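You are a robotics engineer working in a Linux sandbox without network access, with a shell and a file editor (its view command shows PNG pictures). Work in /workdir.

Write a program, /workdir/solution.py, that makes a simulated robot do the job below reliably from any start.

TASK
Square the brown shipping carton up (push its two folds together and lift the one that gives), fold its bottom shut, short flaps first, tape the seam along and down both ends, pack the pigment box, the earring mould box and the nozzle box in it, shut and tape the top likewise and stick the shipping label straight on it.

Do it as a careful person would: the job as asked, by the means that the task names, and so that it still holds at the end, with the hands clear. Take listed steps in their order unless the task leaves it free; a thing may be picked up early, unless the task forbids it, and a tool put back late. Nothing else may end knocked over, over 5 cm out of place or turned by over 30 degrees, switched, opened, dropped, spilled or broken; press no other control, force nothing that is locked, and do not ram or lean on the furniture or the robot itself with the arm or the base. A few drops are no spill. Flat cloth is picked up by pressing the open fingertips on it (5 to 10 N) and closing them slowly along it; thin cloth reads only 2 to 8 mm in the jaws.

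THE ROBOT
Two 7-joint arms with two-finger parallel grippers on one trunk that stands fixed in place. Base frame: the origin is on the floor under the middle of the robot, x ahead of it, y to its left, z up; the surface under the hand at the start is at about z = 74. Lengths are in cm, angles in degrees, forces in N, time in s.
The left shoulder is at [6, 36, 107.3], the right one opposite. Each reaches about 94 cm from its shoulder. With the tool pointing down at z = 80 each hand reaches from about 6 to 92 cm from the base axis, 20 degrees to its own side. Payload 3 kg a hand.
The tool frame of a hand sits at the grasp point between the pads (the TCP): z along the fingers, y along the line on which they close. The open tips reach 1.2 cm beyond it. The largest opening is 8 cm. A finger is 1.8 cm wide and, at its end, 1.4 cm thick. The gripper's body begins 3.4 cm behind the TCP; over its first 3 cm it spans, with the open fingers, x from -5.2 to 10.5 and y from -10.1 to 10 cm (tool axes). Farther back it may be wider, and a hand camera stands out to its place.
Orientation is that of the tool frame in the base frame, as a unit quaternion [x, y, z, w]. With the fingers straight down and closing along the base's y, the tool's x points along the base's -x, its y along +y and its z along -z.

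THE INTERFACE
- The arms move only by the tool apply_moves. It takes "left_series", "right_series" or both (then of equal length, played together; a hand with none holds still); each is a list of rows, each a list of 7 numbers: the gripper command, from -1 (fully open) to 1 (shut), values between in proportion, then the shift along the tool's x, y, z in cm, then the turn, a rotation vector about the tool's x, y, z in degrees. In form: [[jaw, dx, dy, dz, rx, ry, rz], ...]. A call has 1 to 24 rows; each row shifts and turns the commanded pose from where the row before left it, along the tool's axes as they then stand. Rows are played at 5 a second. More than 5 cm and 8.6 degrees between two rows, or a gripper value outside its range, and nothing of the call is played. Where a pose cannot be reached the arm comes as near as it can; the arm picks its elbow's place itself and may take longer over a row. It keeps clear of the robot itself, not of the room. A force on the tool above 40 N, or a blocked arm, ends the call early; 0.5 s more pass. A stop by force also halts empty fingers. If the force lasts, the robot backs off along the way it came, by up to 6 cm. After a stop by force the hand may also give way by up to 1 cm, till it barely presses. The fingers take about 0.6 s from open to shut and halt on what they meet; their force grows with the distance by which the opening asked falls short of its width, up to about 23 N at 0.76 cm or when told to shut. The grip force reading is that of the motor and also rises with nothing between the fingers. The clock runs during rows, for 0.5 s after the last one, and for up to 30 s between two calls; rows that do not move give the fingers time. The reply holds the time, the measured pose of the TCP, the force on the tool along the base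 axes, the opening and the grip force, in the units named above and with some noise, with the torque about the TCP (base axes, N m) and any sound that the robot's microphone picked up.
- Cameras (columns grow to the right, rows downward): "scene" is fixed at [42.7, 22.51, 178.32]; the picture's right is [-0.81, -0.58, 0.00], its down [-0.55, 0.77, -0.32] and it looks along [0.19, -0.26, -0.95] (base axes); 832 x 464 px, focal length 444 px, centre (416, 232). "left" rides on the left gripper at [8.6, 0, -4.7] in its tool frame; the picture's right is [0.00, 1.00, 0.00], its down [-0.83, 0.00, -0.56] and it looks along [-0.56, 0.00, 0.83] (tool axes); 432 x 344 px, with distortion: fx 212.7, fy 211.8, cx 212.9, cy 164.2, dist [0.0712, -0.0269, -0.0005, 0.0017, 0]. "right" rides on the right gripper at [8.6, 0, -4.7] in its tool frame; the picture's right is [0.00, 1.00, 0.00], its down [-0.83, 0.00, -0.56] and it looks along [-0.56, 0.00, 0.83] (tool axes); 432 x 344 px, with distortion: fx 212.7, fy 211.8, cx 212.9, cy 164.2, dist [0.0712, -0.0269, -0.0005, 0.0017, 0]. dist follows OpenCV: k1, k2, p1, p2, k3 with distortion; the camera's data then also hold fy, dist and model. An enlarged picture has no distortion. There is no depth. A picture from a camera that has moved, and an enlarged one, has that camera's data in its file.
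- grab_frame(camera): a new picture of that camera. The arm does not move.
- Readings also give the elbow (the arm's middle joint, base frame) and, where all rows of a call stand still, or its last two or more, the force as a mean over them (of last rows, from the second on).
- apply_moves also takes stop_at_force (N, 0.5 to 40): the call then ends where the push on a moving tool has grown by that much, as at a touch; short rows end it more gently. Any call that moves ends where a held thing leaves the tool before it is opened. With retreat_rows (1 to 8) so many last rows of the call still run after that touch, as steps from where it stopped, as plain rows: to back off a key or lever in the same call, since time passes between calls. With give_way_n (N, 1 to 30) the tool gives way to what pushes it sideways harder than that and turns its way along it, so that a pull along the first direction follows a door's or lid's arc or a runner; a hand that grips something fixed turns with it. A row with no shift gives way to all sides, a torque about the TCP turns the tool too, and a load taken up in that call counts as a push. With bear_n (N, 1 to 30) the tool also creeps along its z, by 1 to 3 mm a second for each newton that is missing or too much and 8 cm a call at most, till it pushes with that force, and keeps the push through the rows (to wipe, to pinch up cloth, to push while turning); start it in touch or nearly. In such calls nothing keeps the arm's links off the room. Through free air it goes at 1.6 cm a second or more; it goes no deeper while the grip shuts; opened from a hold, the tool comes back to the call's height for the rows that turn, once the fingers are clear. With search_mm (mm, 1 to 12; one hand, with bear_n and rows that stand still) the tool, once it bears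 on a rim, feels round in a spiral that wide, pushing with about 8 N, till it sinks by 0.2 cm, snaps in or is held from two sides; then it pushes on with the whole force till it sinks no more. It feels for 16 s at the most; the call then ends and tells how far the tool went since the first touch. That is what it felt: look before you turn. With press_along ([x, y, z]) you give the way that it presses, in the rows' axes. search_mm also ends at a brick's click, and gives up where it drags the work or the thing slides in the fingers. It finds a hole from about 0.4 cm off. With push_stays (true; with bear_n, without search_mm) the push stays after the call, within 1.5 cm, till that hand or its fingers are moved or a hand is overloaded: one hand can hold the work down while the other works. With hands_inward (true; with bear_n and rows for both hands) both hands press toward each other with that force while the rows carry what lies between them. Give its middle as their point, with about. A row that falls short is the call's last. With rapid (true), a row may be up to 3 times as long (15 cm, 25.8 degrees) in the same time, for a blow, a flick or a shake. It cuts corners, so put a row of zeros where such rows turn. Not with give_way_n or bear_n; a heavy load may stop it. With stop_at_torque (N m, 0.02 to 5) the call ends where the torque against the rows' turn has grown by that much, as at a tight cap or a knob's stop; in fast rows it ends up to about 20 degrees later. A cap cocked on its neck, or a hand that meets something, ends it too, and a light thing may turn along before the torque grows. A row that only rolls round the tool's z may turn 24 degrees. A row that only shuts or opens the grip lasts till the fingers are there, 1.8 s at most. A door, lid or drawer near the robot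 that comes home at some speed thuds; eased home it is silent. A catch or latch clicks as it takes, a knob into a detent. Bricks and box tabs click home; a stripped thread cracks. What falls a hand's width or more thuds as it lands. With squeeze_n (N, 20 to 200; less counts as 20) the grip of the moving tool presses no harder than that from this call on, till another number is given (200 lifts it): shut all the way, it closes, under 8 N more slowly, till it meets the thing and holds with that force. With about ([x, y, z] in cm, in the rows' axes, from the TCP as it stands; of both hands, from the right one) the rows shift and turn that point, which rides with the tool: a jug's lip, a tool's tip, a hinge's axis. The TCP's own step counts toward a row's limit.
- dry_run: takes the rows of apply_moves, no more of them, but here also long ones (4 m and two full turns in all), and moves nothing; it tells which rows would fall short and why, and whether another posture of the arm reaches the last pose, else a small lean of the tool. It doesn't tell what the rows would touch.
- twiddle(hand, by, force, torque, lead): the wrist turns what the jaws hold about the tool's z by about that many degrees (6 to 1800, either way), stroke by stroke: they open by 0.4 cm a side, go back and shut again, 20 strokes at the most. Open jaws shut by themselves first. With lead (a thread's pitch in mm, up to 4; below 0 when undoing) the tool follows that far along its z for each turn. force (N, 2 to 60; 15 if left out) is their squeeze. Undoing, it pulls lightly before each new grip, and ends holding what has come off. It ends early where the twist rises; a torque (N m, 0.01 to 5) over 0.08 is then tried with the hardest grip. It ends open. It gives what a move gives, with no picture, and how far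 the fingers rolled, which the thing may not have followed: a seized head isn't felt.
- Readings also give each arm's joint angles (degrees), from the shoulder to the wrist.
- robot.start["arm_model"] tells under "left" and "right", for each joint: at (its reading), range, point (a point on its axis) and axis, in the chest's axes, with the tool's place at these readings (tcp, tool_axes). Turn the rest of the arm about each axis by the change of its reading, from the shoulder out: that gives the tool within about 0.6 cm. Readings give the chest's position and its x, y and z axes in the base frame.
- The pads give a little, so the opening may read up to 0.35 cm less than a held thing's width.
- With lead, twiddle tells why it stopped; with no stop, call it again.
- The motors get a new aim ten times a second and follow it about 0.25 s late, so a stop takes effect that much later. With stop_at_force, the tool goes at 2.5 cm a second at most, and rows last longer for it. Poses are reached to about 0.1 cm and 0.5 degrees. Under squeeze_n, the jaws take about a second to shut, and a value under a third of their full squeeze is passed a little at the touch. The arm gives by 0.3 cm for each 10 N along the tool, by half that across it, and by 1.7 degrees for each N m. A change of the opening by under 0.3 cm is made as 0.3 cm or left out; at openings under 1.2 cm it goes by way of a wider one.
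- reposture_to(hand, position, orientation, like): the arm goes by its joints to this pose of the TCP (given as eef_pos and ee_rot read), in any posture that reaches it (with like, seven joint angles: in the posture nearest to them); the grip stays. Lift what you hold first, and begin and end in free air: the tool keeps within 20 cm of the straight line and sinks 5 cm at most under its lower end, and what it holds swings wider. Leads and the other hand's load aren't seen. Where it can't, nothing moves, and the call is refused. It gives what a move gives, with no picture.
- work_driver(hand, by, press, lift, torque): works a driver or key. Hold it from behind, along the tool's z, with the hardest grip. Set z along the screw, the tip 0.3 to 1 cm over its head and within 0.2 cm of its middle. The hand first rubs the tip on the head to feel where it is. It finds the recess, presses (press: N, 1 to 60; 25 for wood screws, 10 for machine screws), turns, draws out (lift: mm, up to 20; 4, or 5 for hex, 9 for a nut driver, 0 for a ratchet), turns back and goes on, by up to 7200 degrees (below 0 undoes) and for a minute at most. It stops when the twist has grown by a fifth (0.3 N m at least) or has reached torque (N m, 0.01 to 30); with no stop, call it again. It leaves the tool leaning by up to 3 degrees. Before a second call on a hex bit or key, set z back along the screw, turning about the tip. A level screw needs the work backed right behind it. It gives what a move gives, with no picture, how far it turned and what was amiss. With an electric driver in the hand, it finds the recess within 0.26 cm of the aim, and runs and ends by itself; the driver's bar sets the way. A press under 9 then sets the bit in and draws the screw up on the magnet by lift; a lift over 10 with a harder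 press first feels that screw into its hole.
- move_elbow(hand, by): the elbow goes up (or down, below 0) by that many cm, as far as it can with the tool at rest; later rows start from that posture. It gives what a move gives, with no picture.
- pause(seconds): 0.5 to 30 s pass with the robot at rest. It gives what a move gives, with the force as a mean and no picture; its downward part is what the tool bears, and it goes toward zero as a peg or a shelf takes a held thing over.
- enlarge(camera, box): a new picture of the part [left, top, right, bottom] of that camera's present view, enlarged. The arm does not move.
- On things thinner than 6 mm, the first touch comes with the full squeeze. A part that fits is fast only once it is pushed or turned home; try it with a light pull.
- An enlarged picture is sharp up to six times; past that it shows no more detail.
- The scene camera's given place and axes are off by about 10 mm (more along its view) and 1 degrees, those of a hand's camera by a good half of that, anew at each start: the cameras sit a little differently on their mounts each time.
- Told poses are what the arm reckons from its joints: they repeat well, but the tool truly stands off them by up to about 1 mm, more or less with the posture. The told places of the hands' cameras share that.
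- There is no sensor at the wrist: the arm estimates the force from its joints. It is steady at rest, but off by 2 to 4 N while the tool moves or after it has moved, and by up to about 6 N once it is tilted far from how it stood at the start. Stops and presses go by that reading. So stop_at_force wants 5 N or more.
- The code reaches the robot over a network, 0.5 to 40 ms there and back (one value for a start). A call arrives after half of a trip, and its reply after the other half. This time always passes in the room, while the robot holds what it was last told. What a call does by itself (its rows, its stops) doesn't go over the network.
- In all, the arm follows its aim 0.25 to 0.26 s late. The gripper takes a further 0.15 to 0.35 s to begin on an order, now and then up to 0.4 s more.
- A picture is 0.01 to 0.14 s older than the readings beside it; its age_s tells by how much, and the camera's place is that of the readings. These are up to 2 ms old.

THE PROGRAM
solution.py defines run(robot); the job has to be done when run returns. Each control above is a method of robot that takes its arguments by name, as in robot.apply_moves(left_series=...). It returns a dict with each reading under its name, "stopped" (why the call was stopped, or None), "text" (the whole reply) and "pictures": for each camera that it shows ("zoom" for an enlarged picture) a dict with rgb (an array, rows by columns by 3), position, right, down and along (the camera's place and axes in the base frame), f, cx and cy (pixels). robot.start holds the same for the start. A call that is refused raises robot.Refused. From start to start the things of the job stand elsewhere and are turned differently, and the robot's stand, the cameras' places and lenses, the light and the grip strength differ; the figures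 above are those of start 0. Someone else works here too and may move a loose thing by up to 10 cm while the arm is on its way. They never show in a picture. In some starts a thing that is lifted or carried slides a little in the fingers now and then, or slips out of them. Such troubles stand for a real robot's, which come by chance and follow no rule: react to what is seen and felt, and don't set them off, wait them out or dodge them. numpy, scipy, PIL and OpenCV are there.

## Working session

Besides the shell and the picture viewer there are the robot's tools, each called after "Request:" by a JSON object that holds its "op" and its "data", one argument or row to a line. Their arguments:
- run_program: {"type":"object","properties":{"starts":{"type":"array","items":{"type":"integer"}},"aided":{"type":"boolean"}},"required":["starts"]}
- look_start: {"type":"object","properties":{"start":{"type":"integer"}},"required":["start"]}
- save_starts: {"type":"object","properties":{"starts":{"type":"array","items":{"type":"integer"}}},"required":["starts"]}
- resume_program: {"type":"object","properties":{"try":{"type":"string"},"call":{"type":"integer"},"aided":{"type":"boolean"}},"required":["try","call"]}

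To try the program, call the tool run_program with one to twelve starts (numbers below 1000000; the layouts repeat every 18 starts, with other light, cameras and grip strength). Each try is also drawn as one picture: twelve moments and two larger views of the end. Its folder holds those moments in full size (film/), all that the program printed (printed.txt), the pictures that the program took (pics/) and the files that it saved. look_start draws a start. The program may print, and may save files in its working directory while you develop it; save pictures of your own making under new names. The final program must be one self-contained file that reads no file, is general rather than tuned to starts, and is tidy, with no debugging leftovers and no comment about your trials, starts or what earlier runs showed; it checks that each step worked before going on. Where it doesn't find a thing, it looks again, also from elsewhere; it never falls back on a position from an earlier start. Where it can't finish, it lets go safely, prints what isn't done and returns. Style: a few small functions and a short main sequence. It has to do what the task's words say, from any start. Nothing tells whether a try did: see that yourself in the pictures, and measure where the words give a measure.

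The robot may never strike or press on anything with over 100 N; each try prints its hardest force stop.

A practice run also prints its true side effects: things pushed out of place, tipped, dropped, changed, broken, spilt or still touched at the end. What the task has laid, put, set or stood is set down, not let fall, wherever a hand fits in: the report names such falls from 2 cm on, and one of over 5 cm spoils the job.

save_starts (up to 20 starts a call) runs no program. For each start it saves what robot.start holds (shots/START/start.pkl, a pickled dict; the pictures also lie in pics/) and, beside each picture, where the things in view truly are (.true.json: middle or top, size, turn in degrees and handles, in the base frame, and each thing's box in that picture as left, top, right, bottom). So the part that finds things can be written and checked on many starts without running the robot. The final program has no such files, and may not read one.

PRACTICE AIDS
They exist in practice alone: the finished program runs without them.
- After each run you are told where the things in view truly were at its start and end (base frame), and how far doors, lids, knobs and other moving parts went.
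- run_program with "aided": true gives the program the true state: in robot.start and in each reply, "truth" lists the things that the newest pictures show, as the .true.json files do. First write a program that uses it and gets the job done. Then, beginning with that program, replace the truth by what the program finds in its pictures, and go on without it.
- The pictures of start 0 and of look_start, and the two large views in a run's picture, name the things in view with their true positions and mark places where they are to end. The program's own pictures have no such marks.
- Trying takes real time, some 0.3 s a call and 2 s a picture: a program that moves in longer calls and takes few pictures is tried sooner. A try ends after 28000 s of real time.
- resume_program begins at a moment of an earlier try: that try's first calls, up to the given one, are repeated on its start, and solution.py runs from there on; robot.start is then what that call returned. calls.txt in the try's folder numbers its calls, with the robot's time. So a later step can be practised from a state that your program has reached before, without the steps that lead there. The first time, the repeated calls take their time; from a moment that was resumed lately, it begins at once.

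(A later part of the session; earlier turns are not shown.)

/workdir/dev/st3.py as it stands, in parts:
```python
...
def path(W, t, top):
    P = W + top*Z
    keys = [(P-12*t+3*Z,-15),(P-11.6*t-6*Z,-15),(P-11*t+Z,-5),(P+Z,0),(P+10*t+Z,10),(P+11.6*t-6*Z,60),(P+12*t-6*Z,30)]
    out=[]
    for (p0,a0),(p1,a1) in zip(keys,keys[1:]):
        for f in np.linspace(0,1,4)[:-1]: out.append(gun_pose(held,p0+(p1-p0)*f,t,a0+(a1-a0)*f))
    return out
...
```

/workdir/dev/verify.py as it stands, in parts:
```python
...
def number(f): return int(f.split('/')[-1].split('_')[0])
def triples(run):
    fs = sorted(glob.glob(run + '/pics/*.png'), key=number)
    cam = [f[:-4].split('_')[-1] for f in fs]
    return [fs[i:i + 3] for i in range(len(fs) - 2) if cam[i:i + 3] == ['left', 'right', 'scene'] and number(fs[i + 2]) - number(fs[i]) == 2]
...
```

Request:
{"op": "run_program", "data": {
  "starts": [436,437,438,439,440,441,442,443,444,445,446,447]
}}

```text
start 436: the program ran to its end; ended at 1127 s after 701 calls; force stops 0; side effects: none; picture: runs/151_start436/film.png
truly, at the start (base frame, cm): brown shipping carton middle [58.5, -15.3, 74.2], turned -77.0 degrees; pigment box middle [83.0, -12.2, 75.7], turned 79.0 degrees; brown shipping carton inside top [54.2, -16.3, 81.3], turned -77.0 degrees; earring mould box middle [85.4, -32.0, 75.5], turned -9.0 degrees; nozzle box middle [79.3, -1.9, 75.4], turned -169.0 degrees; shipping label middle [66.6, 38.1, 81.5], turned -64.0 degrees; brown shipping carton back bottom flap middle [53.2, -30.8, 75.1], turned to 0.0 degrees (shut 90.0, open 0.0); brown shipping carton back wall middle [61.6, -29.0, 75.1], turned to 178.0 degrees (shut 90.0, open 0.0); red tape gun middle [68.0, 17.7, 76.9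], turned -4.0 degrees; brown shipping carton back top flap middle [70.0, -27.1, 75.1], turned to 0.0 degrees (shut 90.0, open 0.0); brown shipping carton front bottom flap middle [50.1, -17.2, 74.2], turned to 0.0 degrees (shut 90.0, open 0.0); brown shipping carton left bottom flap middle [49.8, -14.2, 74.8], turned to 0.0 degrees (shut 90.0, open 0.0); brown shipping carton left wall middle [57.9, -12.4, 74.8], turned to 2.0 degrees (shut 90.0, open 0.0); brown shipping carton front top flap middle [67.0, -13.4, 74.2], turned to 0.0 degrees (shut 90.0, open 0.0); brown shipping carton left top flap middle [65.9, -10.6, 74.8], turned to 0.0 degrees (shut 90.0, open 0.0); label feeder middle [69.8, 39.7, 77.7], turned -64.0 degrees
truly, at the end (base frame, cm): brown shipping carton middle [57.3, -9.3, 79.2], turned 11.0 degrees; shipping label middle [55.7, -13.1, 84.5], turned -80.0 degrees
truly, parts that move: brown shipping carton back bottom flap turns from 90 (shut) to 0 (open) degrees: 0 at the start, -93.7 to 90.6 on the way, 90 at the end; brown shipping carton back wall turns from 90 (shut) to 0 (open) degrees: 178 at the start, 45 to 178 on the way, 90.5 at the end; brown shipping carton back top flap turns from 90 (shut) to 0 (open) degrees: 0 at the start, -93.2 to 90.6 on the way, 90.2 at the end; brown shipping carton front bottom flap turns from 90 (shut) to 0 (open) degrees: 0 at the start, -95.2 to 90.3 on the way, 90 at the end; brown shipping carton left bottom flap turns from 90 (shut) to 0 (open) degrees: 0 at the start, 0 to 109.1 on the way, 89.7 at the end; brown shipping carton left wall turns from 90 (shut) to 0 (open) degrees: 2 at the start, 2 to 135 on the way, 89.5 at the end; brown shipping carton front top flap turns from 90 (shut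) to 0 (open) degrees: 0 at the start, -95.3 to 90.3 on the way, 90.3 at the end; brown shipping carton left top flap turns from 90 (shut) to 0 (open) degrees: 0 at the start, -0.2 to 109.3 on the way, 89.9 at the end
Trying to square the carton up: the carton is not square
Trying to tape the bottom: a move was stopped: stopped in row 6 (right hand): the held thing left the tool; the commanded pose is now the measured one
Trying to pack the earring mould box: a move was stopped: stopped in row 19 (right hand): the held thing left the tool; the commanded pose is now the measured one
Trying to pack the earring mould box: the earring mould box has moved
Trying to tape the top: a move was stopped: stopped in row 7 (right hand): the held thing left the tool; the commanded pose is now the measured one
Done.

start 437: the program ran to its end; ended at 988 s after 608 calls; force stops 0; side effects: none; picture: runs/151_start437/film.png
truly, at the start (base frame, cm): brown shipping carton middle [61.3, -16.0, 74.2], turned -76.0 degrees; pigment box middle [81.1, -18.5, 75.7], turned 82.0 degrees; brown shipping carton inside top [57.0, -17.0, 81.3], turned -76.0 degrees; earring mould box middle [82.5, -31.9, 75.5], turned -84.0 degrees; nozzle box middle [86.0, -8.7, 75.4], turned -24.0 degrees; shipping label middle [68.2, 28.3, 81.5], turned -77.0 degrees; red tape gun middle [73.7, 10.9, 76.9], turned -7.0 degrees; brown shipping carton back bottom flap middle [56.2, -31.6, 75.1], turned to 0.0 degrees (shut 90.0, open 0.0); brown shipping carton back wall middle [64.6, -29.6, 75.1], turned to 178.0 degrees (shut 90.0, open 0.0); label feeder middle [71.7, 29.1, 77.7], turned -77.0 degrees; brown shipping carton front bottom flap middle [52.9, -18.0, 74.2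], turned to 0.0 degrees (shut 90.0, open 0.0); brown shipping carton back top flap middle [73.0, -27.6, 75.1], turned to 0.0 degrees (shut 90.0, open 0.0); brown shipping carton left bottom flap middle [52.6, -15.0, 74.8], turned to 0.0 degrees (shut 90.0, open 0.0); brown shipping carton left top flap middle [68.6, -11.1, 74.8], turned to 0.0 degrees (shut 90.0, open 0.0); brown shipping carton left wall middle [60.6, -13.1, 74.8], turned to 2.0 degrees (shut 90.0, open 0.0); brown shipping carton front top flap middle [69.7, -14.0, 74.2], turned to 0.0 degrees (shut 90.0, open 0.0)
truly, at the end (base frame, cm): brown shipping carton middle [58.8, -9.8, 79.2], turned 10.0 degrees; shipping label middle [56.8, -13.6, 84.5], turned -80.0 degrees
truly, parts that move: brown shipping carton back bottom flap turns from 90 (shut) to 0 (open) degrees: 0 at the start, -95.2 to 90.9 on the way, 90 at the end; brown shipping carton back wall turns from 90 (shut) to 0 (open) degrees: 178 at the start, 45 to 178 on the way, 91.5 at the end; brown shipping carton front bottom flap turns from 90 (shut) to 0 (open) degrees: 0 at the start, -95.6 to 90.3 on the way, 90 at the end; brown shipping carton back top flap turns from 90 (shut) to 0 (open) degrees: 0 at the start, -95.7 to 90.7 on the way, 90.2 at the end; brown shipping carton left bottom flap turns from 90 (shut) to 0 (open) degrees: 0 at the start, 0 to 109 on the way, 89.7 at the end; brown shipping carton left top flap turns from 90 (shut) to 0 (open) degrees: 0 at the start, -0.1 to 110.2 on the way, 89.9 at the end; brown shipping carton left wall turns from 90 (shut) to 0 (open) degrees: 2 at the start, 2 to 135 on the way, 88.5 at the end; brown shipping carton front top flap turns from 90 (shut) to 0 (open)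 degrees: 0 at the start, -94.3 to 90.3 on the way, 90.3 at the end
Done.

start 438: the program ran to its end; ended at 1082 s after 637 calls; force stops 0; side effects: pigment box was let fall 3 cm into its place; picture: runs/151_start438/film.png
truly, at the start (base frame, cm): brown shipping carton middle [67.1, -24.5, 74.2], turned -100.0 degrees; pigment box middle [92.9, -16.8, 75.7], turned 113.0 degrees; brown shipping carton inside top [62.7, -23.7, 81.3], turned -100.0 degrees; earring mould box middle [82.7, -47.7, 75.5], turned 158.0 degrees; nozzle box middle [89.2, -30.9, 75.4], turned 94.0 degrees; shipping label middle [73.4, 26.5, 81.5], turned -77.0 degrees; brown shipping carton back bottom flap middle [56.2, -36.8, 75.1], turned to 0.0 degrees (shut 90.0, open 0.0); brown shipping carton back wall middle [64.7, -38.3, 75.1], turned to 178.0 degrees (shut 90.0, open 0.0); brown shipping carton left bottom flap middle [59.5, -20.1, 74.8], turned to 0.0 degrees (shut 90.0, open 0.0); brown shipping carton front bottom flap middle [58.6, -23.0, 74.2], turned to 0.0 degrees (shut 90.0, open 0.0); brown shipping carton left wall middle [67.6, -21.5, 74.8], turned to 2.0 degrees (shut 90.0, open 0.0); red tape gun middle [79.6, 5.0, 76.9], turned 4.0 degrees; brown shipping carton back top flap middle [73.2, -39.8, 75.1], turned to 0.0 degrees (shut 90.0, open 0.0); brown shipping carton left top flap middle [75.7, -23.0, 74.8], turned to 0.0 degrees (shut 90.0, open 0.0); label feeder middle [76.8, 27.3, 77.7], turned -77.0 degrees; brown shipping carton front top flap middle [75.6, -26.0, 74.2], turned to 0.0 degrees (shut 90.0, open 0.0)
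truly, at the end (base frame, cm): brown shipping carton middle [60.6, -12.8, 79.2], turned 15.0 degrees; shipping label middle [59.3, -16.6, 84.5], turned -76.0 degrees
truly, parts that move: brown shipping carton back bottom flap turns from 90 (shut) to 0 (open) degrees: 0 at the start, -95.3 to 90.9 on the way, 90 at the end; brown shipping carton back wall turns from 90 (shut) to 0 (open) degrees: 178 at the start, 45 to 178 on the way, 91.1 at the end; brown shipping carton left bottom flap turns from 90 (shut) to 0 (open) degrees: 0 at the start, 0 to 110.3 on the way, 89.7 at the end; brown shipping carton front bottom flap turns from 90 (shut) to 0 (open) degrees: 0 at the start, -94.8 to 90.3 on the way, 90 at the end; brown shipping carton left wall turns from 90 (shut) to 0 (open) degrees: 2 at the start, 2 to 135 on the way, 88.9 at the end; brown shipping carton back top flap turns from 90 (shut) to 0 (open) degrees: 0 at the start, -95.4 to 90.6 on the way, 90.2 at the end; brown shipping carton left top flap turns from 90 (shut) to 0 (open) degrees: 0 at the start, -0.2 to 110.1 on the way, 89.9 at the end; brown shipping carton front top flap turns from 90 (shut) to 0 (open) degrees: 0 at the start, -95.7 to 90.3 on the way, 90.3 at the end
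Trying to tape the bottom: a move was stopped: stopped in row 5 (right hand): the held thing left the tool; the commanded pose is now the measured one
Trying to pack the pigment box: a hand could not get where it had to
Done.

start 439: the program ran to its end; ended at 945 s after 581 calls; force stops 0; side effects: pigment box was let fall 3 cm into its place; picture: runs/151_start439/film.png
truly, at the start (base frame, cm): brown shipping carton middle [57.5, -6.6, 74.2], turned -101.0 degrees; pigment box middle [75.8, -23.2, 75.7], turned -108.0 degrees; brown shipping carton inside top [53.1, -5.8, 81.3], turned -101.0 degrees; earring mould box middle [78.5, 4.5, 75.5], turned 92.0 degrees; nozzle box middle [71.0, 7.0, 75.4], turned 94.0 degrees; shipping label middle [53.4, 37.3, 81.5], turned -53.0 degrees; red tape gun middle [60.4, 18.7, 76.9], turned 1.0 degrees; label feeder middle [56.2, 39.5, 77.7], turned -53.0 degrees; brown shipping carton back wall middle [54.8, -20.4, 75.1], turned to 178.0 degrees (shut 90.0, open 0.0); brown shipping carton back bottom flap middle [46.4, -18.7, 75.1], turned to 0.0 degrees (shut 90.0, open 0.0); brown shipping carton back top flap middle [63.3, -22.0, 75.1], turned to 0.0 degrees (shut 90.0, open 0.0); brown shipping carton front bottom flap middle [49.0, -5.0, 74.2], turned to 0.0 degrees (shut 90.0, open 0.0); brown shipping carton left wall middle [58.1, -3.7, 74.8], turned to 2.0 degrees (shut 90.0, open 0.0); brown shipping carton left bottom flap middle [50.0, -2.1, 74.8], turned to 0.0 degrees (shut 90.0, open 0.0); brown shipping carton front top flap middle [66.0, -8.3, 74.2], turned to 0.0 degrees (shut 90.0, open 0.0); brown shipping carton left top flap middle [66.2, -5.3, 74.8], turned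 to 0.0 degrees (shut 90.0, open 0.0)
truly, at the end (base frame, cm): brown shipping carton middle [56.0, -9.0, 79.2], turned 22.0 degrees; shipping label middle [54.9, -13.3, 84.5], turned -67.0 degrees; label feeder middle [56.2, 39.5, 77.7], turned -53.0 degrees
truly, parts that move: brown shipping carton back wall turns from 90 (shut) to 0 (open) degrees: 178 at the start, 45 to 178 on the way, 91 at the end; brown shipping carton back bottom flap turns from 90 (shut) to 0 (open) degrees: 0 at the start, -96.1 to 90.9 on the way, 90 at the end; brown shipping carton back top flap turns from 90 (shut) to 0 (open) degrees: 0 at the start, -94.3 to 90.8 on the way, 90.2 at the end; brown shipping carton front bottom flap turns from 90 (shut) to 0 (open) degrees: 0 at the start, -94.6 to 90.3 on the way, 90 at the end; brown shipping carton left wall turns from 90 (shut) to 0 (open) degrees: 2 at the start, 2 to 135 on the way, 89 at the end; brown shipping carton left bottom flap turns from 90 (shut) to 0 (open) degrees: 0 at the start, 0 to 110.1 on the way, 89.7 at the end; brown shipping carton front top flap turns from 90 (shut) to 0 (open) degrees: 0 at the start, -95 to 90.3 on the way, 90.3 at the end; brown shipping carton left top flap turns from 90 (shut) to 0 (open) degrees: 0 at the start, -0.1 to 109.5 on the way, 89.9 at the end
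Done.

start 440: the program ran to its end; ended at 959 s after 589 calls; force stops 0; side effects: pigment box was let fall 3 cm into its place; picture: runs/151_start440/film.png
truly, at the start (base frame, cm): brown shipping carton middle [55.5, -12.9, 74.2], turned -75.0 degrees; pigment box middle [78.2, -14.3, 75.7], turned 167.0 degrees; brown shipping carton inside top [51.2, -14.0, 81.3], turned -75.0 degrees; earring mould box middle [79.1, -26.1, 75.5], turned 27.0 degrees; nozzle box middle [77.2, -4.6, 75.4], turned 70.0 degrees; shipping label middle [55.2, 27.7, 81.5], turned -58.0 degrees; label feeder middle [58.2, 29.6, 77.7], turned -58.0 degrees; red tape gun middle [61.5, 11.3, 76.9], turned 4.0 degrees; brown shipping carton back bottom flap middle [50.8, -28.6, 75.1], turned to 0.0 degrees (shut 90.0, open 0.0); brown shipping carton back wall middle [59.1, -26.4, 75.1], turned to 178.0 degrees (shut 90.0, open 0.0); brown shipping carton back top flap middle [67.5, -24.1, 75.1], turned to 0.0 degrees (shut 90.0, open 0.0); brown shipping carton left top flap middle [62.6, -7.8, 74.8], turned to 0.0 degrees (shut 90.0, open 0.0); brown shipping carton front bottom flap middle [47.1, -15.1, 74.2], turned to 0.0 degrees (shut 90.0, open 0.0); brown shipping carton left wall middle [54.7, -10.0, 74.8], turned to 2.0 degrees (shut 90.0, open 0.0); brown shipping carton left bottom flap middle [46.7, -12.1, 74.8], turned to 0.0 degrees (shut 90.0, open 0.0); brown shipping carton front top flap middle [63.8, -10.6, 74.2], turned to 0.0 degrees (shut 90.0, open 0.0)
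truly, at the end (base frame, cm): brown shipping carton middle [53.7, -11.3, 79.2], turned 19.0 degrees; shipping label middle [52.8, -15.5, 84.5], turned -72.0 degrees; label feeder middle [58.2, 29.6, 77.7], turned -58.0 degrees; brown shipping carton left top flap middle [49.9, -20.1, 83.9], turned to 89.9 degrees (shut 90.0, open 0.0)
truly, parts that move: brown shipping carton back bottom flap turns from 90 (shut) to 0 (open) degrees: 0 at the start, -96.2 to 90.7 on the way, 90 at the end; brown shipping carton back wall turns from 90 (shut) to 0 (open) degrees: 178 at the start, 45 to 178 on the way, 91.9 at the end; brown shipping carton back top flap turns from 90 (shut) to 0 (open) degrees: 0 at the start, -96.4 to 90.7 on the way, 90.2 at the end; brown shipping carton left top flap turns from 90 (shut) to 0 (open) degrees: 0 at the start, -0.2 to 109.4 on the way, 89.9 at the end; brown shipping carton front bottom flap turns from 90 (shut) to 0 (open) degrees: 0 at the start, -94.2 to 90.3 on the way, 90 at the end; brown shipping carton left wall turns from 90 (shut) to 0 (open) degrees: 2 at the start, 2 to 135 on the way, 88.1 at the end; brown shipping carton left bottom flap turns from 90 (shut) to 0 (open) degrees: 0 at the start, 0 to 110.9 on the way, 89.7 at the end; brown shipping carton front top flap turns from 90 (shut) to 0 (open) degrees: 0 at the start, -95 to 90.3 on the way, 90.3 at the end
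Done.

start 441: the program ran to its end; ended at 992 s after 606 calls; force stops 0; side effects: pigment box was let fall 3 cm into its place; picture: runs/151_start441/film.png
truly, at the start (base frame, cm): brown shipping carton middle [57.6, -15.4, 74.2], turned -102.0 degrees; pigment box middle [77.0, -17.8, 75.7], turned 151.0 degrees; brown shipping carton inside top [53.3, -14.5, 81.3], turned -102.0 degrees; earring mould box middle [80.8, -5.9, 75.5], turned -179.0 degrees; nozzle box middle [68.3, 0.8, 75.4], turned 156.0 degrees; shipping label middle [49.6, 31.8, 81.5], turned -83.0 degrees; red tape gun middle [63.4, 14.9, 76.9], turned 0.0 degrees; brown shipping carton back bottom flap middle [46.4, -27.4, 75.1], turned to 0.0 degrees (shut 90.0, open 0.0); brown shipping carton back wall middle [54.8, -29.1, 75.1], turned to 178.0 degrees (shut 90.0, open 0.0); label feeder middle [53.1, 32.2, 77.7], turned -83.0 degrees; brown shipping carton back top flap middle [63.3, -30.8, 75.1], turned to 0.0 degrees (shut 90.0, open 0.0); brown shipping carton front bottom flap middle [49.2, -13.6, 74.2], turned to 0.0 degrees (shut 90.0, open 0.0); brown shipping carton left bottom flap middle [50.2, -10.8, 74.8], turned to 0.0 degrees (shut 90.0, open 0.0); brown shipping carton left wall middle [58.2, -12.4, 74.8], turned to 2.0 degrees (shut 90.0, open 0.0); brown shipping carton front top flap middle [66.1, -17.1, 74.2], turned to 0.0 degrees (shut 90.0, open 0.0); brown shipping carton left top flap middle [66.3, -14.1, 74.8], turned to 0.0 degrees (shut 90.0, open 0.0)
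truly, at the end (base frame, cm): brown shipping carton middle [57.5, -9.5, 79.2], turned 18.0 degrees; shipping label middle [60.9, -12.0, 84.5], turned 108.0 degrees; label feeder middle [53.1, 32.2, 77.7], turned -83.0 degrees
truly, parts that move: brown shipping carton back bottom flap turns from 90 (shut) to 0 (open) degrees: 0 at the start, -94.9 to 90.7 on the way, 90 at the end; brown shipping carton back wall turns from 90 (shut) to 0 (open) degrees: 178 at the start, 45 to 178 on the way, 90.6 at the end; brown shipping carton back top flap turns from 90 (shut) to 0 (open) degrees: 0 at the start, -94.9 to 90.8 on the way, 90.2 at the end; brown shipping carton front bottom flap turns from 90 (shut) to 0 (open) degrees: 0 at the start, -94.5 to 90.3 on the way, 90 at the end; brown shipping carton left bottom flap turns from 90 (shut) to 0 (open) degrees: 0 at the start, 0 to 110.3 on the way, 89.7 at the end; brown shipping carton left wall turns from 90 (shut) to 0 (open) degrees: 2 at the start, 2 to 135 on the way, 89.4 at the end; brown shipping carton front top flap turns from 90 (shut) to 0 (open) degrees: 0 at the start, -95 to 90.3 on the way, 90.2 at the end; brown shipping carton left top flap turns from 90 (shut) to 0 (open) degrees: 0 at the start, -0.1 to 109.7 on the way, 89.9 at the end
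Done.

start 442: the program ran to its end; ended at 1139 s after 677 calls; force stops 0; side effects: none; picture: runs/151_start442/film.png
truly, at the start (base frame, cm): brown shipping carton middle [52.1, -30.2, 74.2], turned -55.0 degrees; pigment box middle [58.7, -9.2, 75.7], turned 148.0 degrees; brown shipping carton inside top [48.5, -32.8, 81.3], turned -55.0 degrees; earring mould box middle [75.1, -18.8, 75.5], turned 60.0 degrees; nozzle box middle [71.9, -3.8, 75.4], turned 155.0 degrees; shipping label middle [58.4, 27.6, 81.5], turned -94.0 degrees; brown shipping carton back bottom flap middle [53.2, -46.6, 75.1], turned to 0.0 degrees (shut 90.0, open 0.0); brown shipping carton front bottom flap middle [45.0, -35.2, 74.2], turned to 0.0 degrees (shut 90.0, open 0.0); brown shipping carton left bottom flap middle [43.6, -32.5, 74.8], turned to 0.0 degrees (shut 90.0, open 0.0); brown shipping carton back wall middle [60.2, -41.6, 75.1], turned to 178.0 degrees (shut 90.0, open 0.0); brown shipping carton left wall middle [50.3, -27.7, 74.8], turned to 2.0 degrees (shut 90.0, open 0.0); brown shipping carton left top flap middle [57.1, -23.0, 74.8], turned to 0.0 degrees (shut 90.0, open 0.0); brown shipping carton back top flap middle [67.2, -36.6, 75.1], turned to 0.0 degrees (shut 90.0, open 0.0); brown shipping carton front top flap middle [59.1, -25.2, 74.2], turned to 0.0 degrees (shut 90.0, open 0.0); red tape gun middle [56.9, 11.0, 76.9], turned -2.0 degrees; label feeder middle [62.0, 27.4, 77.7], turned -94.0 degrees
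truly, at the end (base frame, cm): brown shipping carton middle [60.6, -13.8, 79.2], turned 5.0 degrees; shipping label middle [58.8, -17.8, 84.5], turned -83.0 degrees
truly, parts that move: brown shipping carton back bottom flap turns from 90 (shut) to 0 (open) degrees: 0 at the start, -95.4 to 90.7 on the way, 90 at the end; brown shipping carton front bottom flap turns from 90 (shut) to 0 (open) degrees: 0 at the start, -94.5 to 90.3 on the way, 90 at the end; brown shipping carton left bottom flap turns from 90 (shut) to 0 (open) degrees: 0 at the start, 0 to 111.2 on the way, 89.7 at the end; brown shipping carton back wall turns from 90 (shut) to 0 (open) degrees: 178 at the start, 45 to 178 on the way, 91.7 at the end; brown shipping carton left wall turns from 90 (shut) to 0 (open) degrees: 2 at the start, 2 to 135 on the way, 88.3 at the end; brown shipping carton left top flap turns from 90 (shut) to 0 (open) degrees: 0 at the start, -0.4 to 108.3 on the way, 89.9 at the end; brown shipping carton back top flap turns from 90 (shut) to 0 (open) degrees: 0 at the start, -94.9 to 90.7 on the way, 90.2 at the end; brown shipping carton front top flap turns from 90 (shut) to 0 (open) degrees: 0 at the start, -93.8 to 90.3 on the way, 90.3 at the end
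Trying to pack the pigment box: the pigment box is not in the fingers
Trying to lay the tape gun down: a move was stopped: stopped in row 13 (right hand): the held thing left the tool; the commanded pose is now the measured one
Done.

start 443: the program ran to its end; ended at 942 s after 571 calls; force stops 0; side effects: pigment box was let fall 3 cm into its place; picture: runs/151_start443/film.png
truly, at the start (base frame, cm): brown shipping carton middle [57.2, -11.0, 74.2], turned -97.0 degrees; pigment box middle [76.7, -22.3, 75.7], turned -69.0 degrees; brown shipping carton inside top [52.7, -10.5, 81.3], turned -97.0 degrees; earring mould box middle [76.1, -34.2, 75.5], turned -130.0 degrees; nozzle box middle [79.0, -3.1, 75.4], turned -31.0 degrees; shipping label middle [67.0, 37.0, 81.5], turned -117.0 degrees; brown shipping carton back top flap middle [63.9, -26.0, 75.1], turned to 0.0 degrees (shut 90.0, open 0.0); brown shipping carton back wall middle [55.4, -24.9, 75.1], turned to 178.0 degrees (shut 90.0, open 0.0); red tape gun middle [61.5, 15.8, 76.9], turned 8.0 degrees; brown shipping carton back bottom flap middle [46.8, -23.8, 75.1], turned to 0.0 degrees (shut 90.0, open 0.0); brown shipping carton front top flap middle [65.7, -12.2, 74.2], turned to 0.0 degrees (shut 90.0, open 0.0); brown shipping carton left top flap middle [65.7, -9.1, 74.8], turned to 0.0 degrees (shut 90.0, open 0.0); brown shipping carton left wall middle [57.5, -8.1, 74.8], turned to 2.0 degrees (shut 90.0, open 0.0); brown shipping carton front bottom flap middle [48.6, -9.9, 74.2], turned to 0.0 degrees (shut 90.0, open 0.0); label feeder middle [70.2, 35.4, 77.7], turned -117.0 degrees; brown shipping carton left bottom flap middle [49.4, -7.0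, 74.8], turned to 0.0 degrees (shut 90.0, open 0.0)
truly, at the end (base frame, cm): brown shipping carton middle [56.9, -9.4, 79.2], turned 17.0 degrees; shipping label middle [55.7, -13.6, 84.6], turned -73.0 degrees
truly, parts that move: brown shipping carton back top flap turns from 90 (shut) to 0 (open) degrees: 0 at the start, -94.3 to 90.8 on the way, 90.2 at the end; brown shipping carton back wall turns from 90 (shut) to 0 (open) degrees: 178 at the start, 45 to 178 on the way, 90.7 at the end; brown shipping carton back bottom flap turns from 90 (shut) to 0 (open) degrees: 0 at the start, -96.1 to 90.8 on the way, 90 at the end; brown shipping carton front top flap turns from 90 (shut) to 0 (open) degrees: 0 at the start, -94.9 to 90.3 on the way, 90.3 at the end; brown shipping carton left top flap turns from 90 (shut) to 0 (open) degrees: 0 at the start, -0.1 to 109.6 on the way, 89.9 at the end; brown shipping carton left wall turns from 90 (shut) to 0 (open) degrees: 2 at the start, 2 to 135 on the way, 89.3 at the end; brown shipping carton front bottom flap turns from 90 (shut) to 0 (open) degrees: 0 at the start, -94.7 to 90.3 on the way, 90 at the end; brown shipping carton left bottom flap turns from 90 (shut) to 0 (open) degrees: 0 at the start, 0 to 110.1 on the way, 89.7 at the end
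Done.

start 444: the program ran to its end; ended at 968 s after 594 calls; force stops 0; side effects: pigment box was let fall 3 cm into its place; picture: runs/151_start444/film.png
truly, at the start (base frame, cm): brown shipping carton middle [52.0, -11.1, 74.2], turned -86.0 degrees; pigment box middle [77.6, -11.7, 75.7], turned 134.0 degrees; brown shipping carton inside top [47.6, -11.4, 81.3], turned -86.0 degrees; earring mould box middle [72.0, -26.5, 75.5], turned 59.0 degrees; nozzle box middle [76.1, 0.5, 75.4], turned 14.0 degrees; shipping label middle [59.2, 32.5, 81.5], turned -102.0 degrees; brown shipping carton right wall middle [53.2, -28.1, 74.4], turned to 2.0 degrees (shut 90.0, open 0.0); brown shipping carton back wall middle [53.0, -25.0, 75.1], turned to 178.0 degrees (shut 90.0, open 0.0); brown shipping carton right top flap middle [61.5, -27.5, 74.4], turned to -0.0 degrees (shut 90.0, open 0.0); brown shipping carton right bottom flap middle [45.0, -28.6, 74.4], turned to -0.0 degrees (shut 90.0, open 0.0); brown shipping carton back top flap middle [61.6, -24.4, 75.1], turned to 0.0 degrees (shut 90.0, open 0.0); brown shipping carton back bottom flap middle [44.4, -25.7, 75.1], turned to 0.0 degrees (shut 90.0, open 0.0); red tape gun middle [60.5, 14.8, 76.9], turned -8.0 degrees; label feeder middle [62.6, 31.8, 77.7], turned -102.0 degrees; brown shipping carton front top flap middle [60.6, -10.5, 74.2], turned to 0.0 degrees (shut 90.0, open 0.0); brown shipping carton front bottom flap middle [43.4, -11.7, 74.2], turned to 0.0 degrees (shut 90.0, open 0.0)
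truly, at the end (base frame, cm): brown shipping carton middle [56.7, -10.0, 79.2], turned 20.0 degrees; shipping label middle [55.7, -14.3, 84.5], turned -70.0 degrees
truly, parts that move: brown shipping carton right wall turns from 90 (shut) to 0 (open) degrees: 2 at the start, 2 to 135 on the way, 89.7 at the end; brown shipping carton back wall turns from 90 (shut) to 0 (open) degrees: 178 at the start, 45 to 178 on the way, 90.3 at the end; brown shipping carton right top flap turns from 90 (shut) to 0 (open) degrees: -0 at the start, -0.5 to 109.9 on the way, 89.9 at the end; brown shipping carton right bottom flap turns from 90 (shut) to 0 (open) degrees: -0 at the start, -0 to 110.5 on the way, 89.7 at the end; brown shipping carton back top flap turns from 90 (shut) to 0 (open) degrees: 0 at the start, -95.3 to 90.8 on the way, 90.2 at the end; brown shipping carton back bottom flap turns from 90 (shut) to 0 (open) degrees: 0 at the start, -95.5 to 90.9 on the way, 90 at the end; brown shipping carton front top flap turns from 90 (shut) to 0 (open) degrees: 0 at the start, -94.6 to 90.3 on the way, 90.2 at the end; brown shipping carton front bottom flap turns from 90 (shut) to 0 (open) degrees: 0 at the start, -94.1 to 90.3 on the way, 90 at the end
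Done.

start 445: the program ran to its end; ended at 1032 s after 637 calls; force stops 0; side effects: pigment box was let fall 2 cm into its place; picture: runs/151_start445/film.png
truly, at the start (base frame, cm): brown shipping carton middle [54.6, -20.7, 74.2], turned -66.0 degrees; pigment box middle [79.3, -19.1, 75.7], turned -82.0 degrees; brown shipping carton inside top [50.5, -22.4, 81.3], turned -66.0 degrees; earring mould box middle [79.3, -44.3, 75.5], turned -103.0 degrees; nozzle box middle [67.6, -1.1, 75.4], turned -71.0 degrees; shipping label middle [60.4, 27.5, 81.5], turned -71.0 degrees; brown shipping carton left bottom flap middle [45.8, -21.2, 74.8], turned to 0.0 degrees (shut 90.0, open 0.0); brown shipping carton front bottom flap middle [46.6, -24.1, 74.2], turned to 0.0 degrees (shut 90.0, open 0.0); brown shipping carton back bottom flap middle [52.2, -36.9, 75.1], turned to 0.0 degrees (shut 90.0, open 0.0); red tape gun middle [63.6, 12.7, 76.9], turned -2.0 degrees; brown shipping carton left wall middle [53.3, -17.9, 74.8], turned to 2.0 degrees (shut 90.0, open 0.0); brown shipping carton back wall middle [60.1, -33.5, 75.1], turned to 178.0 degrees (shut 90.0, open 0.0); label feeder middle [63.8, 28.7, 77.7], turned -71.0 degrees; brown shipping carton left top flap middle [60.9, -14.6, 74.8], turned to 0.0 degrees (shut 90.0, open 0.0); brown shipping carton front top flap middle [62.5, -17.2, 74.2], turned to 0.0 degrees (shut 90.0, open 0.0); brown shipping carton back top flap middle [68.1, -30.0, 75.1], turned to 0.0 degrees (shut 90.0, open 0.0)
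truly, at the end (base frame, cm): brown shipping carton middle [57.6, -8.2, 79.2], turned 10.0 degrees; shipping label middle [56.0, -11.9, 84.5], turned -79.0 degrees
truly, parts that move: brown shipping carton left bottom flap turns from 90 (shut) to 0 (open) degrees: 0 at the start, -0.1 to 108 on the way, 89.7 at the end; brown shipping carton front bottom flap turns from 90 (shut) to 0 (open) degrees: 0 at the start, -94.9 to 90.3 on the way, 90 at the end; brown shipping carton back bottom flap turns from 90 (shut) to 0 (open) degrees: 0 at the start, -95.6 to 90.8 on the way, 90 at the end; brown shipping carton left wall turns from 90 (shut) to 0 (open) degrees: 2 at the start, 2 to 135 on the way, 88.7 at the end; brown shipping carton back wall turns from 90 (shut) to 0 (open) degrees: 178 at the start, 45 to 178 on the way, 91.3 at the end; brown shipping carton left top flap turns from 90 (shut) to 0 (open) degrees: 0 at the start, -0.2 to 110.1 on the way, 89.9 at the end; brown shipping carton front top flap turns from 90 (shut) to 0 (open) degrees: 0 at the start, -95 to 90.3 on the way, 90.3 at the end; brown shipping carton back top flap turns from 90 (shut) to 0 (open) degrees: 0 at the start, -95.2 to 90.8 on the way, 90.2 at the end
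Trying to pack the earring mould box: the earring mould box is not in the fingers
Done.

start 446: the program ran to its end; ended at 958 s after 573 calls; force stops 0; side effects: pigment box was let fall 3 cm into its place; picture: runs/151_start446/film.png
truly, at the start (base frame, cm): brown shipping carton middle [63.2, -21.3, 74.2], turned -108.0 degrees; pigment box middle [82.6, -34.3, 75.7], turned 45.0 degrees; brown shipping carton inside top [58.9, -19.9, 81.3], turned -108.0 degrees; earring mould box middle [77.8, -49.0, 75.5], turned 125.0 degrees; nozzle box middle [86.5, -12.1, 75.4], turned -35.0 degrees; shipping label middle [71.4, 24.3, 81.5], turned -67.0 degrees; red tape gun middle [69.0, 6.6, 76.9], turned 11.0 degrees; brown shipping carton right bottom flap middle [50.2, -35.0, 74.4], turned to -0.0 degrees (shut 90.0, open 0.0); brown shipping carton right wall middle [58.0, -37.5, 74.4], turned to 2.0 degrees (shut 90.0, open 0.0); brown shipping carton back bottom flap middle [50.7, -32.0, 75.1], turned to 0.0 degrees (shut 90.0, open 0.0); brown shipping carton left bottom flap middle [56.2, -15.9, 74.8], turned to 0.0 degrees (shut 90.0, open 0.0); brown shipping carton back wall middle [58.9, -34.6, 75.1], turned to 178.0 degrees (shut 90.0, open 0.0); brown shipping carton front bottom flap middle [55.0, -18.7, 74.2], turned to 0.0 degrees (shut 90.0, open 0.0); brown shipping carton back top flap middle [67.2, -37.3, 75.1], turned to 0.0 degrees (shut 90.0, open 0.0); brown shipping carton left wall middle [64.1, -18.4, 74.8], turned to 2.0 degrees (shut 90.0, open 0.0); label feeder middle [74.7, 25.8, 77.7], turned -67.0 degrees
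truly, at the end (base frame, cm): brown shipping carton middle [55.2, -11.6, 79.2], turned 23.0 degrees; shipping label middle [54.4, -15.8, 84.6], turned -68.0 degrees
truly, parts that move: brown shipping carton right bottom flap turns from 90 (shut) to 0 (open) degrees: -0 at the start, -0 to 110.3 on the way, 89.7 at the end; brown shipping carton right wall turns from 90 (shut) to 0 (open) degrees: 2 at the start, 2 to 135 on the way, 88.9 at the end; brown shipping carton back bottom flap turns from 90 (shut) to 0 (open) degrees: 0 at the start, -95 to 90.3 on the way, 90 at the end; brown shipping carton left bottom flap turns from 90 (shut) to 0 (open) degrees: 0 at the start, 0 to 110.2 on the way, 89.7 at the end; brown shipping carton back wall turns from 90 (shut) to 0 (open) degrees: 178 at the start, 45 to 178 on the way, 91.1 at the end; brown shipping carton front bottom flap turns from 90 (shut) to 0 (open) degrees: 0 at the start, -94.8 to 90.3 on the way, 90 at the end; brown shipping carton back top flap turns from 90 (shut) to 0 (open) degrees: 0 at the start, -95 to 90.8 on the way, 90.2 at the end; brown shipping carton left wall turns from 90 (shut) to 0 (open) degrees: 2 at the start, 2 to 135 on the way, 88.8 at the end
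Done.

start 447: the program ran to its end; ended at 1011 s after 626 calls; force stops 0; side effects: pigment box was let fall 3 cm into its place; picture: runs/151_start447/film.png
truly, at the start (base frame, cm): brown shipping carton middle [53.9, -3.2, 74.2], turned -112.0 degrees; pigment box middle [74.2, -8.1, 75.7], turned 24.0 degrees; brown shipping carton inside top [49.8, -1.5, 81.3], turned -112.0 degrees; earring mould box middle [69.7, -23.7, 75.5], turned -65.0 degrees; nozzle box middle [74.6, 4.0, 75.4], turned -57.0 degrees; shipping label middle [51.4, 38.6, 81.5], turned -87.0 degrees; red tape gun middle [65.0, 18.4, 76.9], turned -4.0 degrees; brown shipping carton back top flap middle [56.7, -19.4, 75.1], turned to 0.0 degrees (shut 90.0, open 0.0); label feeder middle [54.9, 38.7, 77.7], turned -87.0 degrees; brown shipping carton back wall middle [48.7, -16.1, 75.1], turned to 178.0 degrees (shut 90.0, open 0.0); brown shipping carton back bottom flap middle [40.7, -12.9, 75.1], turned to 0.0 degrees (shut 90.0, open 0.0); brown shipping carton left wall middle [55.0, -0.4, 74.8], turned to 2.0 degrees (shut 90.0, open 0.0); brown shipping carton left top flap middle [62.7, -3.4, 74.8], turned to 0.0 degrees (shut 90.0, open 0.0); brown shipping carton front top flap middle [61.9, -6.4, 74.2], turned to 0.0 degrees (shut 90.0, open 0.0); brown shipping carton left bottom flap middle [47.4, 2.7, 74.8], turned to 0.0 degrees (shut 90.0, open 0.0); leaflet middle [95.2, 2.7, 87.3], turned -83.0 degrees
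truly, at the end (base frame, cm): brown shipping carton middle [55.8, -8.9, 79.2], turned 19.0 degrees; shipping label middle [54.9, -13.3, 84.6], turned -72.0 degrees; label feeder middle [54.9, 38.7, 77.7], turned -87.0 degrees
truly, parts that move: brown shipping carton back top flap turns from 90 (shut) to 0 (open) degrees: 0 at the start, -94.7 to 90.9 on the way, 90.2 at the end; brown shipping carton back wall turns from 90 (shut) to 0 (open) degrees: 178 at the start, 45 to 178 on the way, 90.2 at the end; brown shipping carton back bottom flap turns from 90 (shut) to 0 (open) degrees: 0 at the start, -94.7 to 90.8 on the way, 90 at the end; brown shipping carton left wall turns from 90 (shut) to 0 (open) degrees: 2 at the start, 2 to 135 on the way, 89.8 at the end; brown shipping carton left top flap turns from 90 (shut) to 0 (open) degrees: 0 at the start, -0.3 to 108.6 on the way, 89.9 at the end; brown shipping carton front top flap turns from 90 (shut) to 0 (open) degrees: 0 at the start, -94.9 to 90.3 on the way, 90.3 at the end; brown shipping carton left bottom flap turns from 90 (shut) to 0 (open) degrees: 0 at the start, 0 to 108.7 on the way, 89.7 at the end; brown shipping carton front bottom flap turns from 90 (shut) to 0 (open) degrees: 0 at the start, -94.9 to 90.3 on the way, 90 at the end
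Trying to tape the top: a move was stopped: stopped in row 4 (right hand): the held thing left the tool; the commanded pose is now the measured one
Done.
```

```bash
cd /workdir && python3 dev/verify.py /tmp/va.png runs/151_start43[6-9] runs/151_start44[01]; python3 dev/verify.py /tmp/vb.png runs/151_start44[2-7]
```

```text
(no output)
```

View /tmp/va.png

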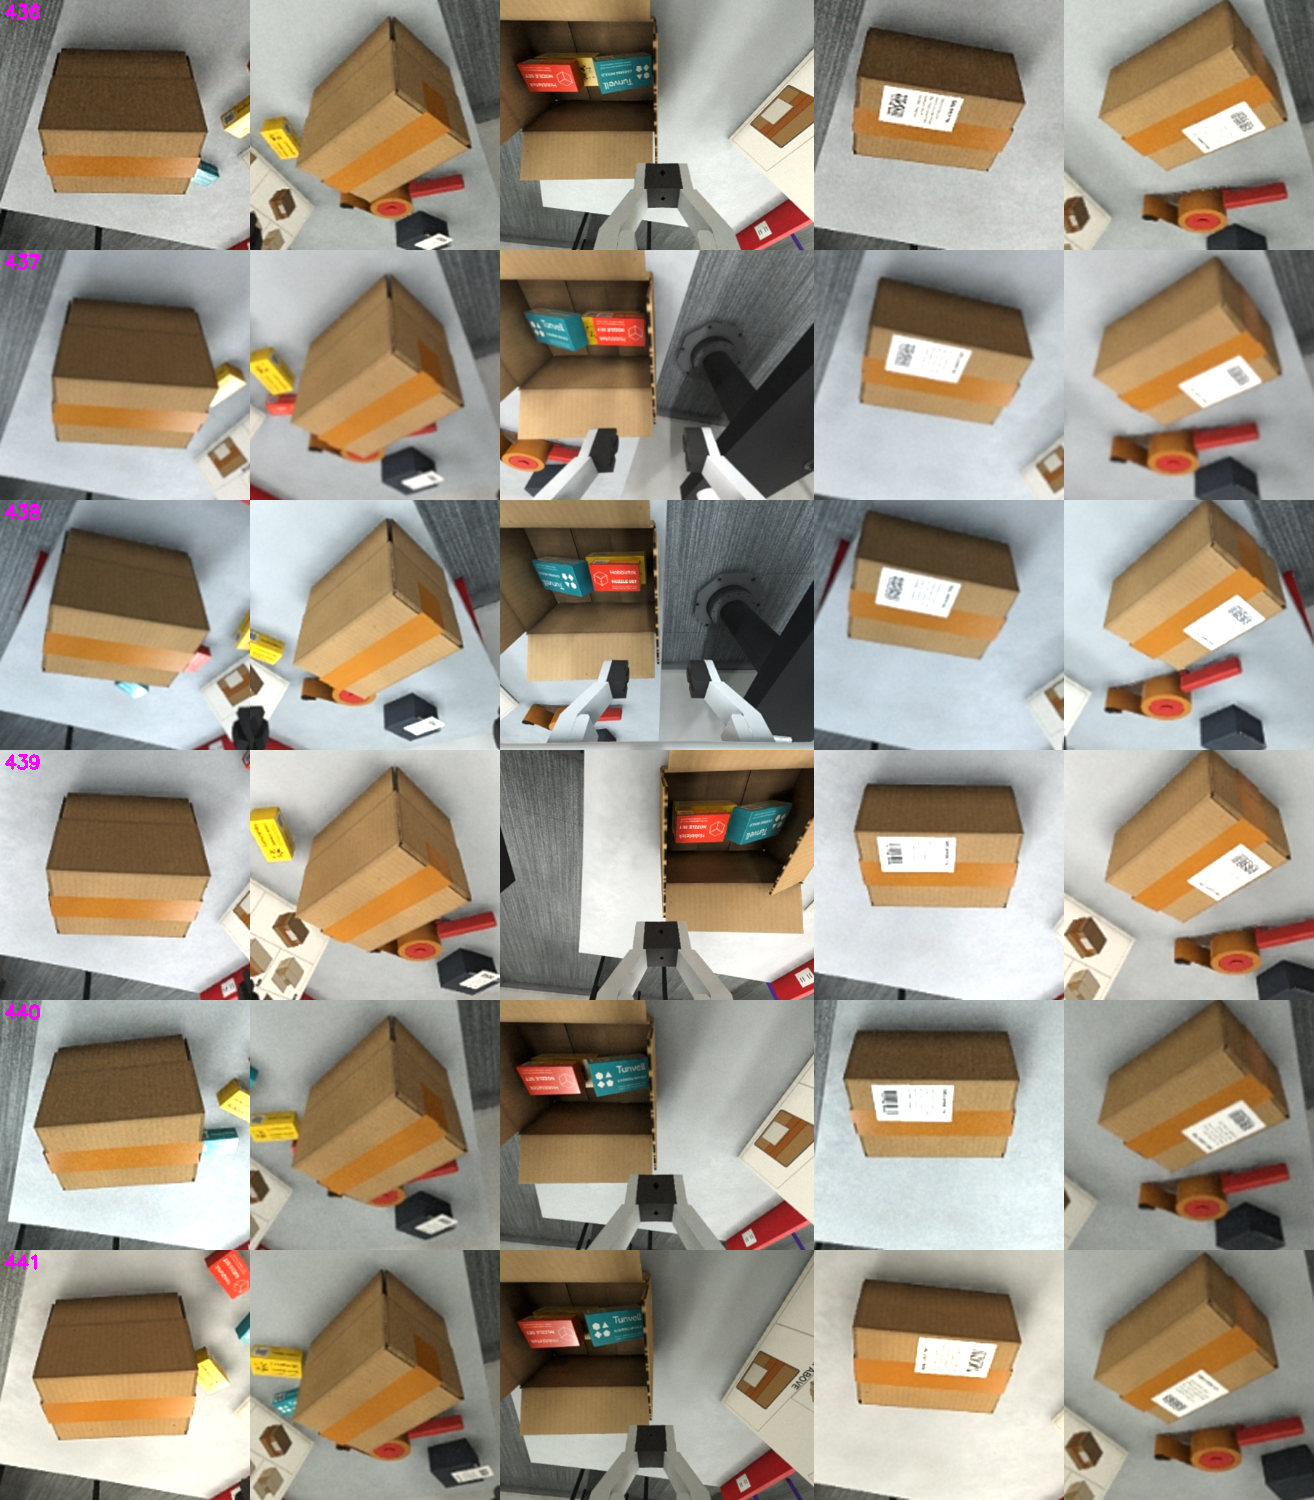

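View /tmp/vb.png

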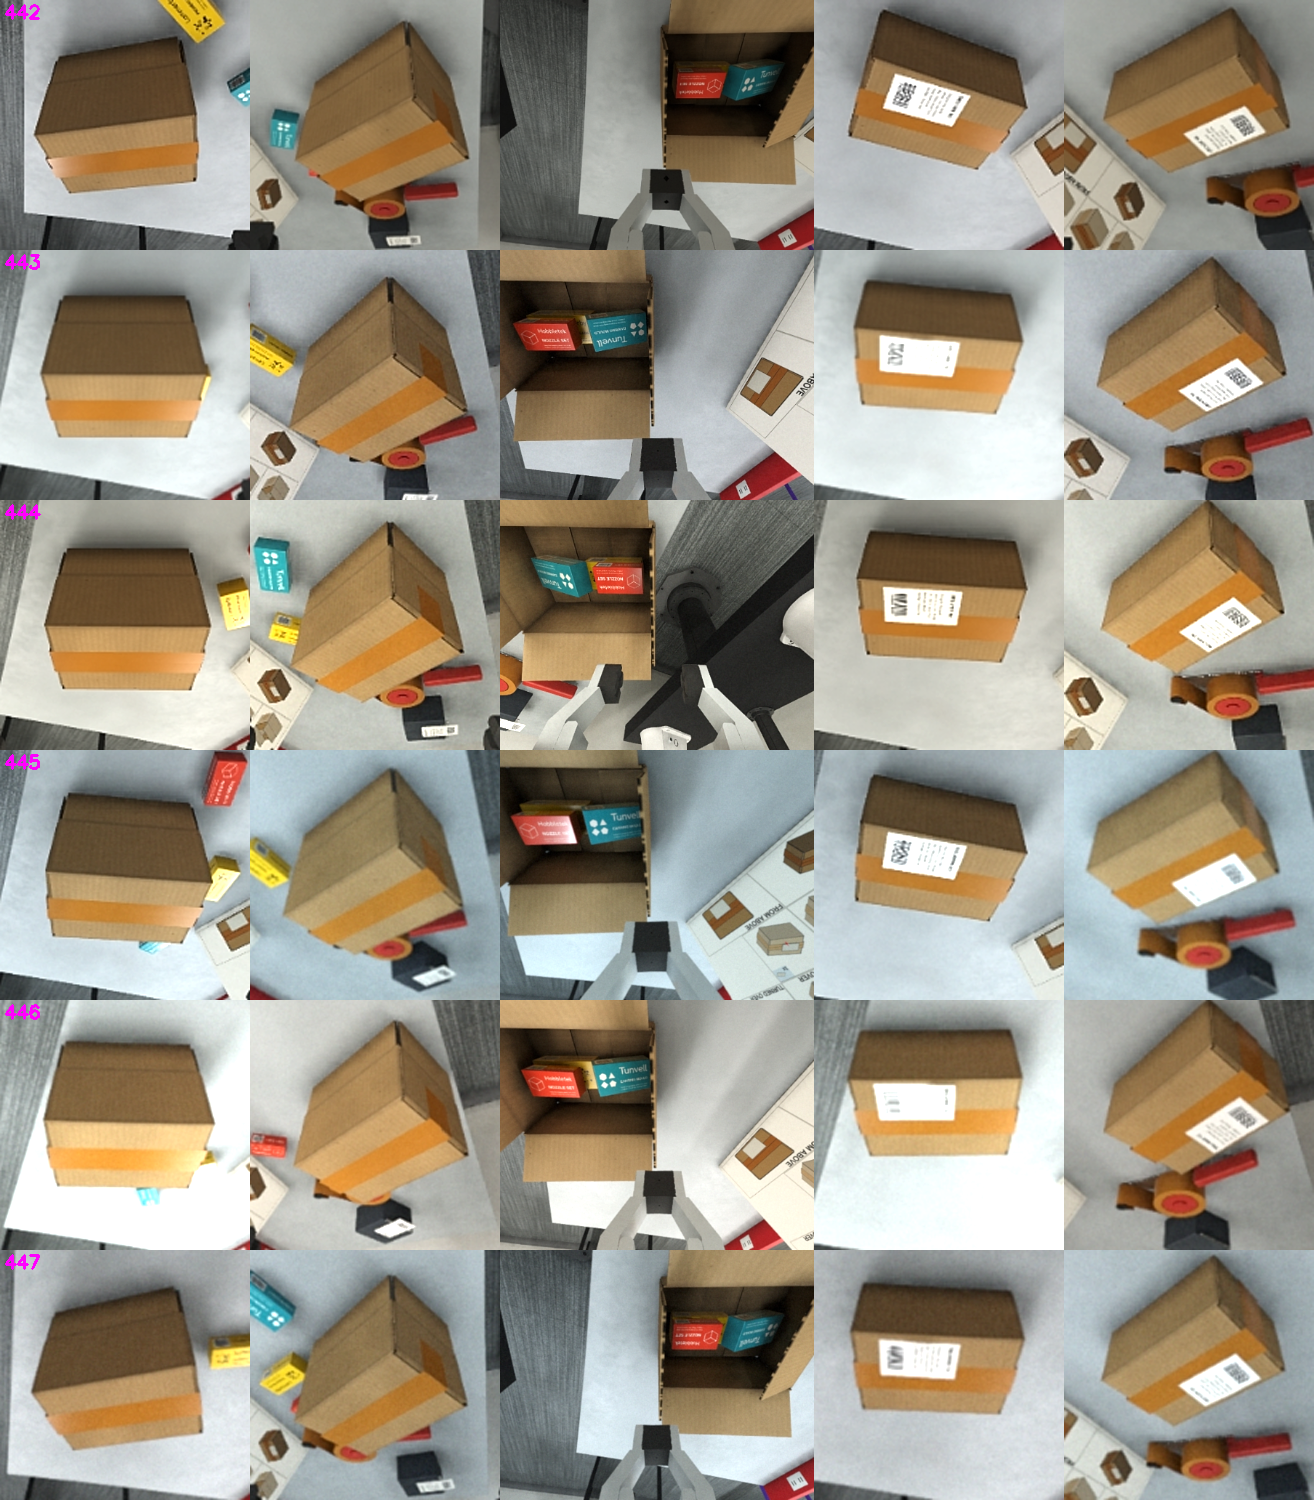

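```bash
cd /workdir && python3 - <<'EOF'
import sys; sys.path.insert(0,'dev')
from verify import *
ts=triples('runs/151_start445'); n=[number(t[0]) for t in ts]
g=[i for i in range(1,len(ts)) if n[i]-n[i-1]>52][-1]
a=cv2.resize(cv2.imread(ts[g][1])[90:240,140:290],(400,400),interpolation=cv2.INTER_CUBIC)
b=cv2.imread('runs/151_start445/film.png')[600:1000,709:1211]
cv2.imwrite('/tmp/v.png',np.hstack([a,b]))
EOF
cmp solution.py runs/151_start447/solution.py && echo "same file as tried"; grep -n -i "truth\|open(\|imwrite\|pickle\|debug\|start [0-9]\|trial" solution.py; grep -n "print(" solution.py; grep -l "left the tool" runs/148_*/printed.txt runs/151_*/printed.txt
```

```text
same file as tried
1260:            print('Trying to lay the tape gun down:', trouble)
1368:        print(f'The {name} lies in the carton, but may have fallen there.')
1520:            print('While letting go:', trouble)
1531:            print(f'Trying to {title}: {trouble}')
1557:    print('Not done: ' + ', '.join(step[0] for step in undone) if undone else 'Done.')
runs/148_start427/printed.txt
runs/148_start430/printed.txt
runs/148_start431/printed.txt
runs/151_start436/printed.txt
runs/151_start438/printed.txt
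runs/151_start442/printed.txt
runs/151_start447/printed.txt
```

View /tmp/v.png

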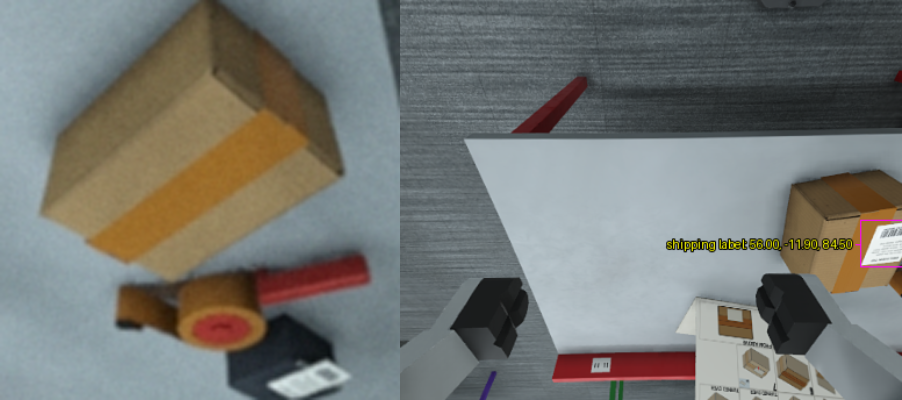

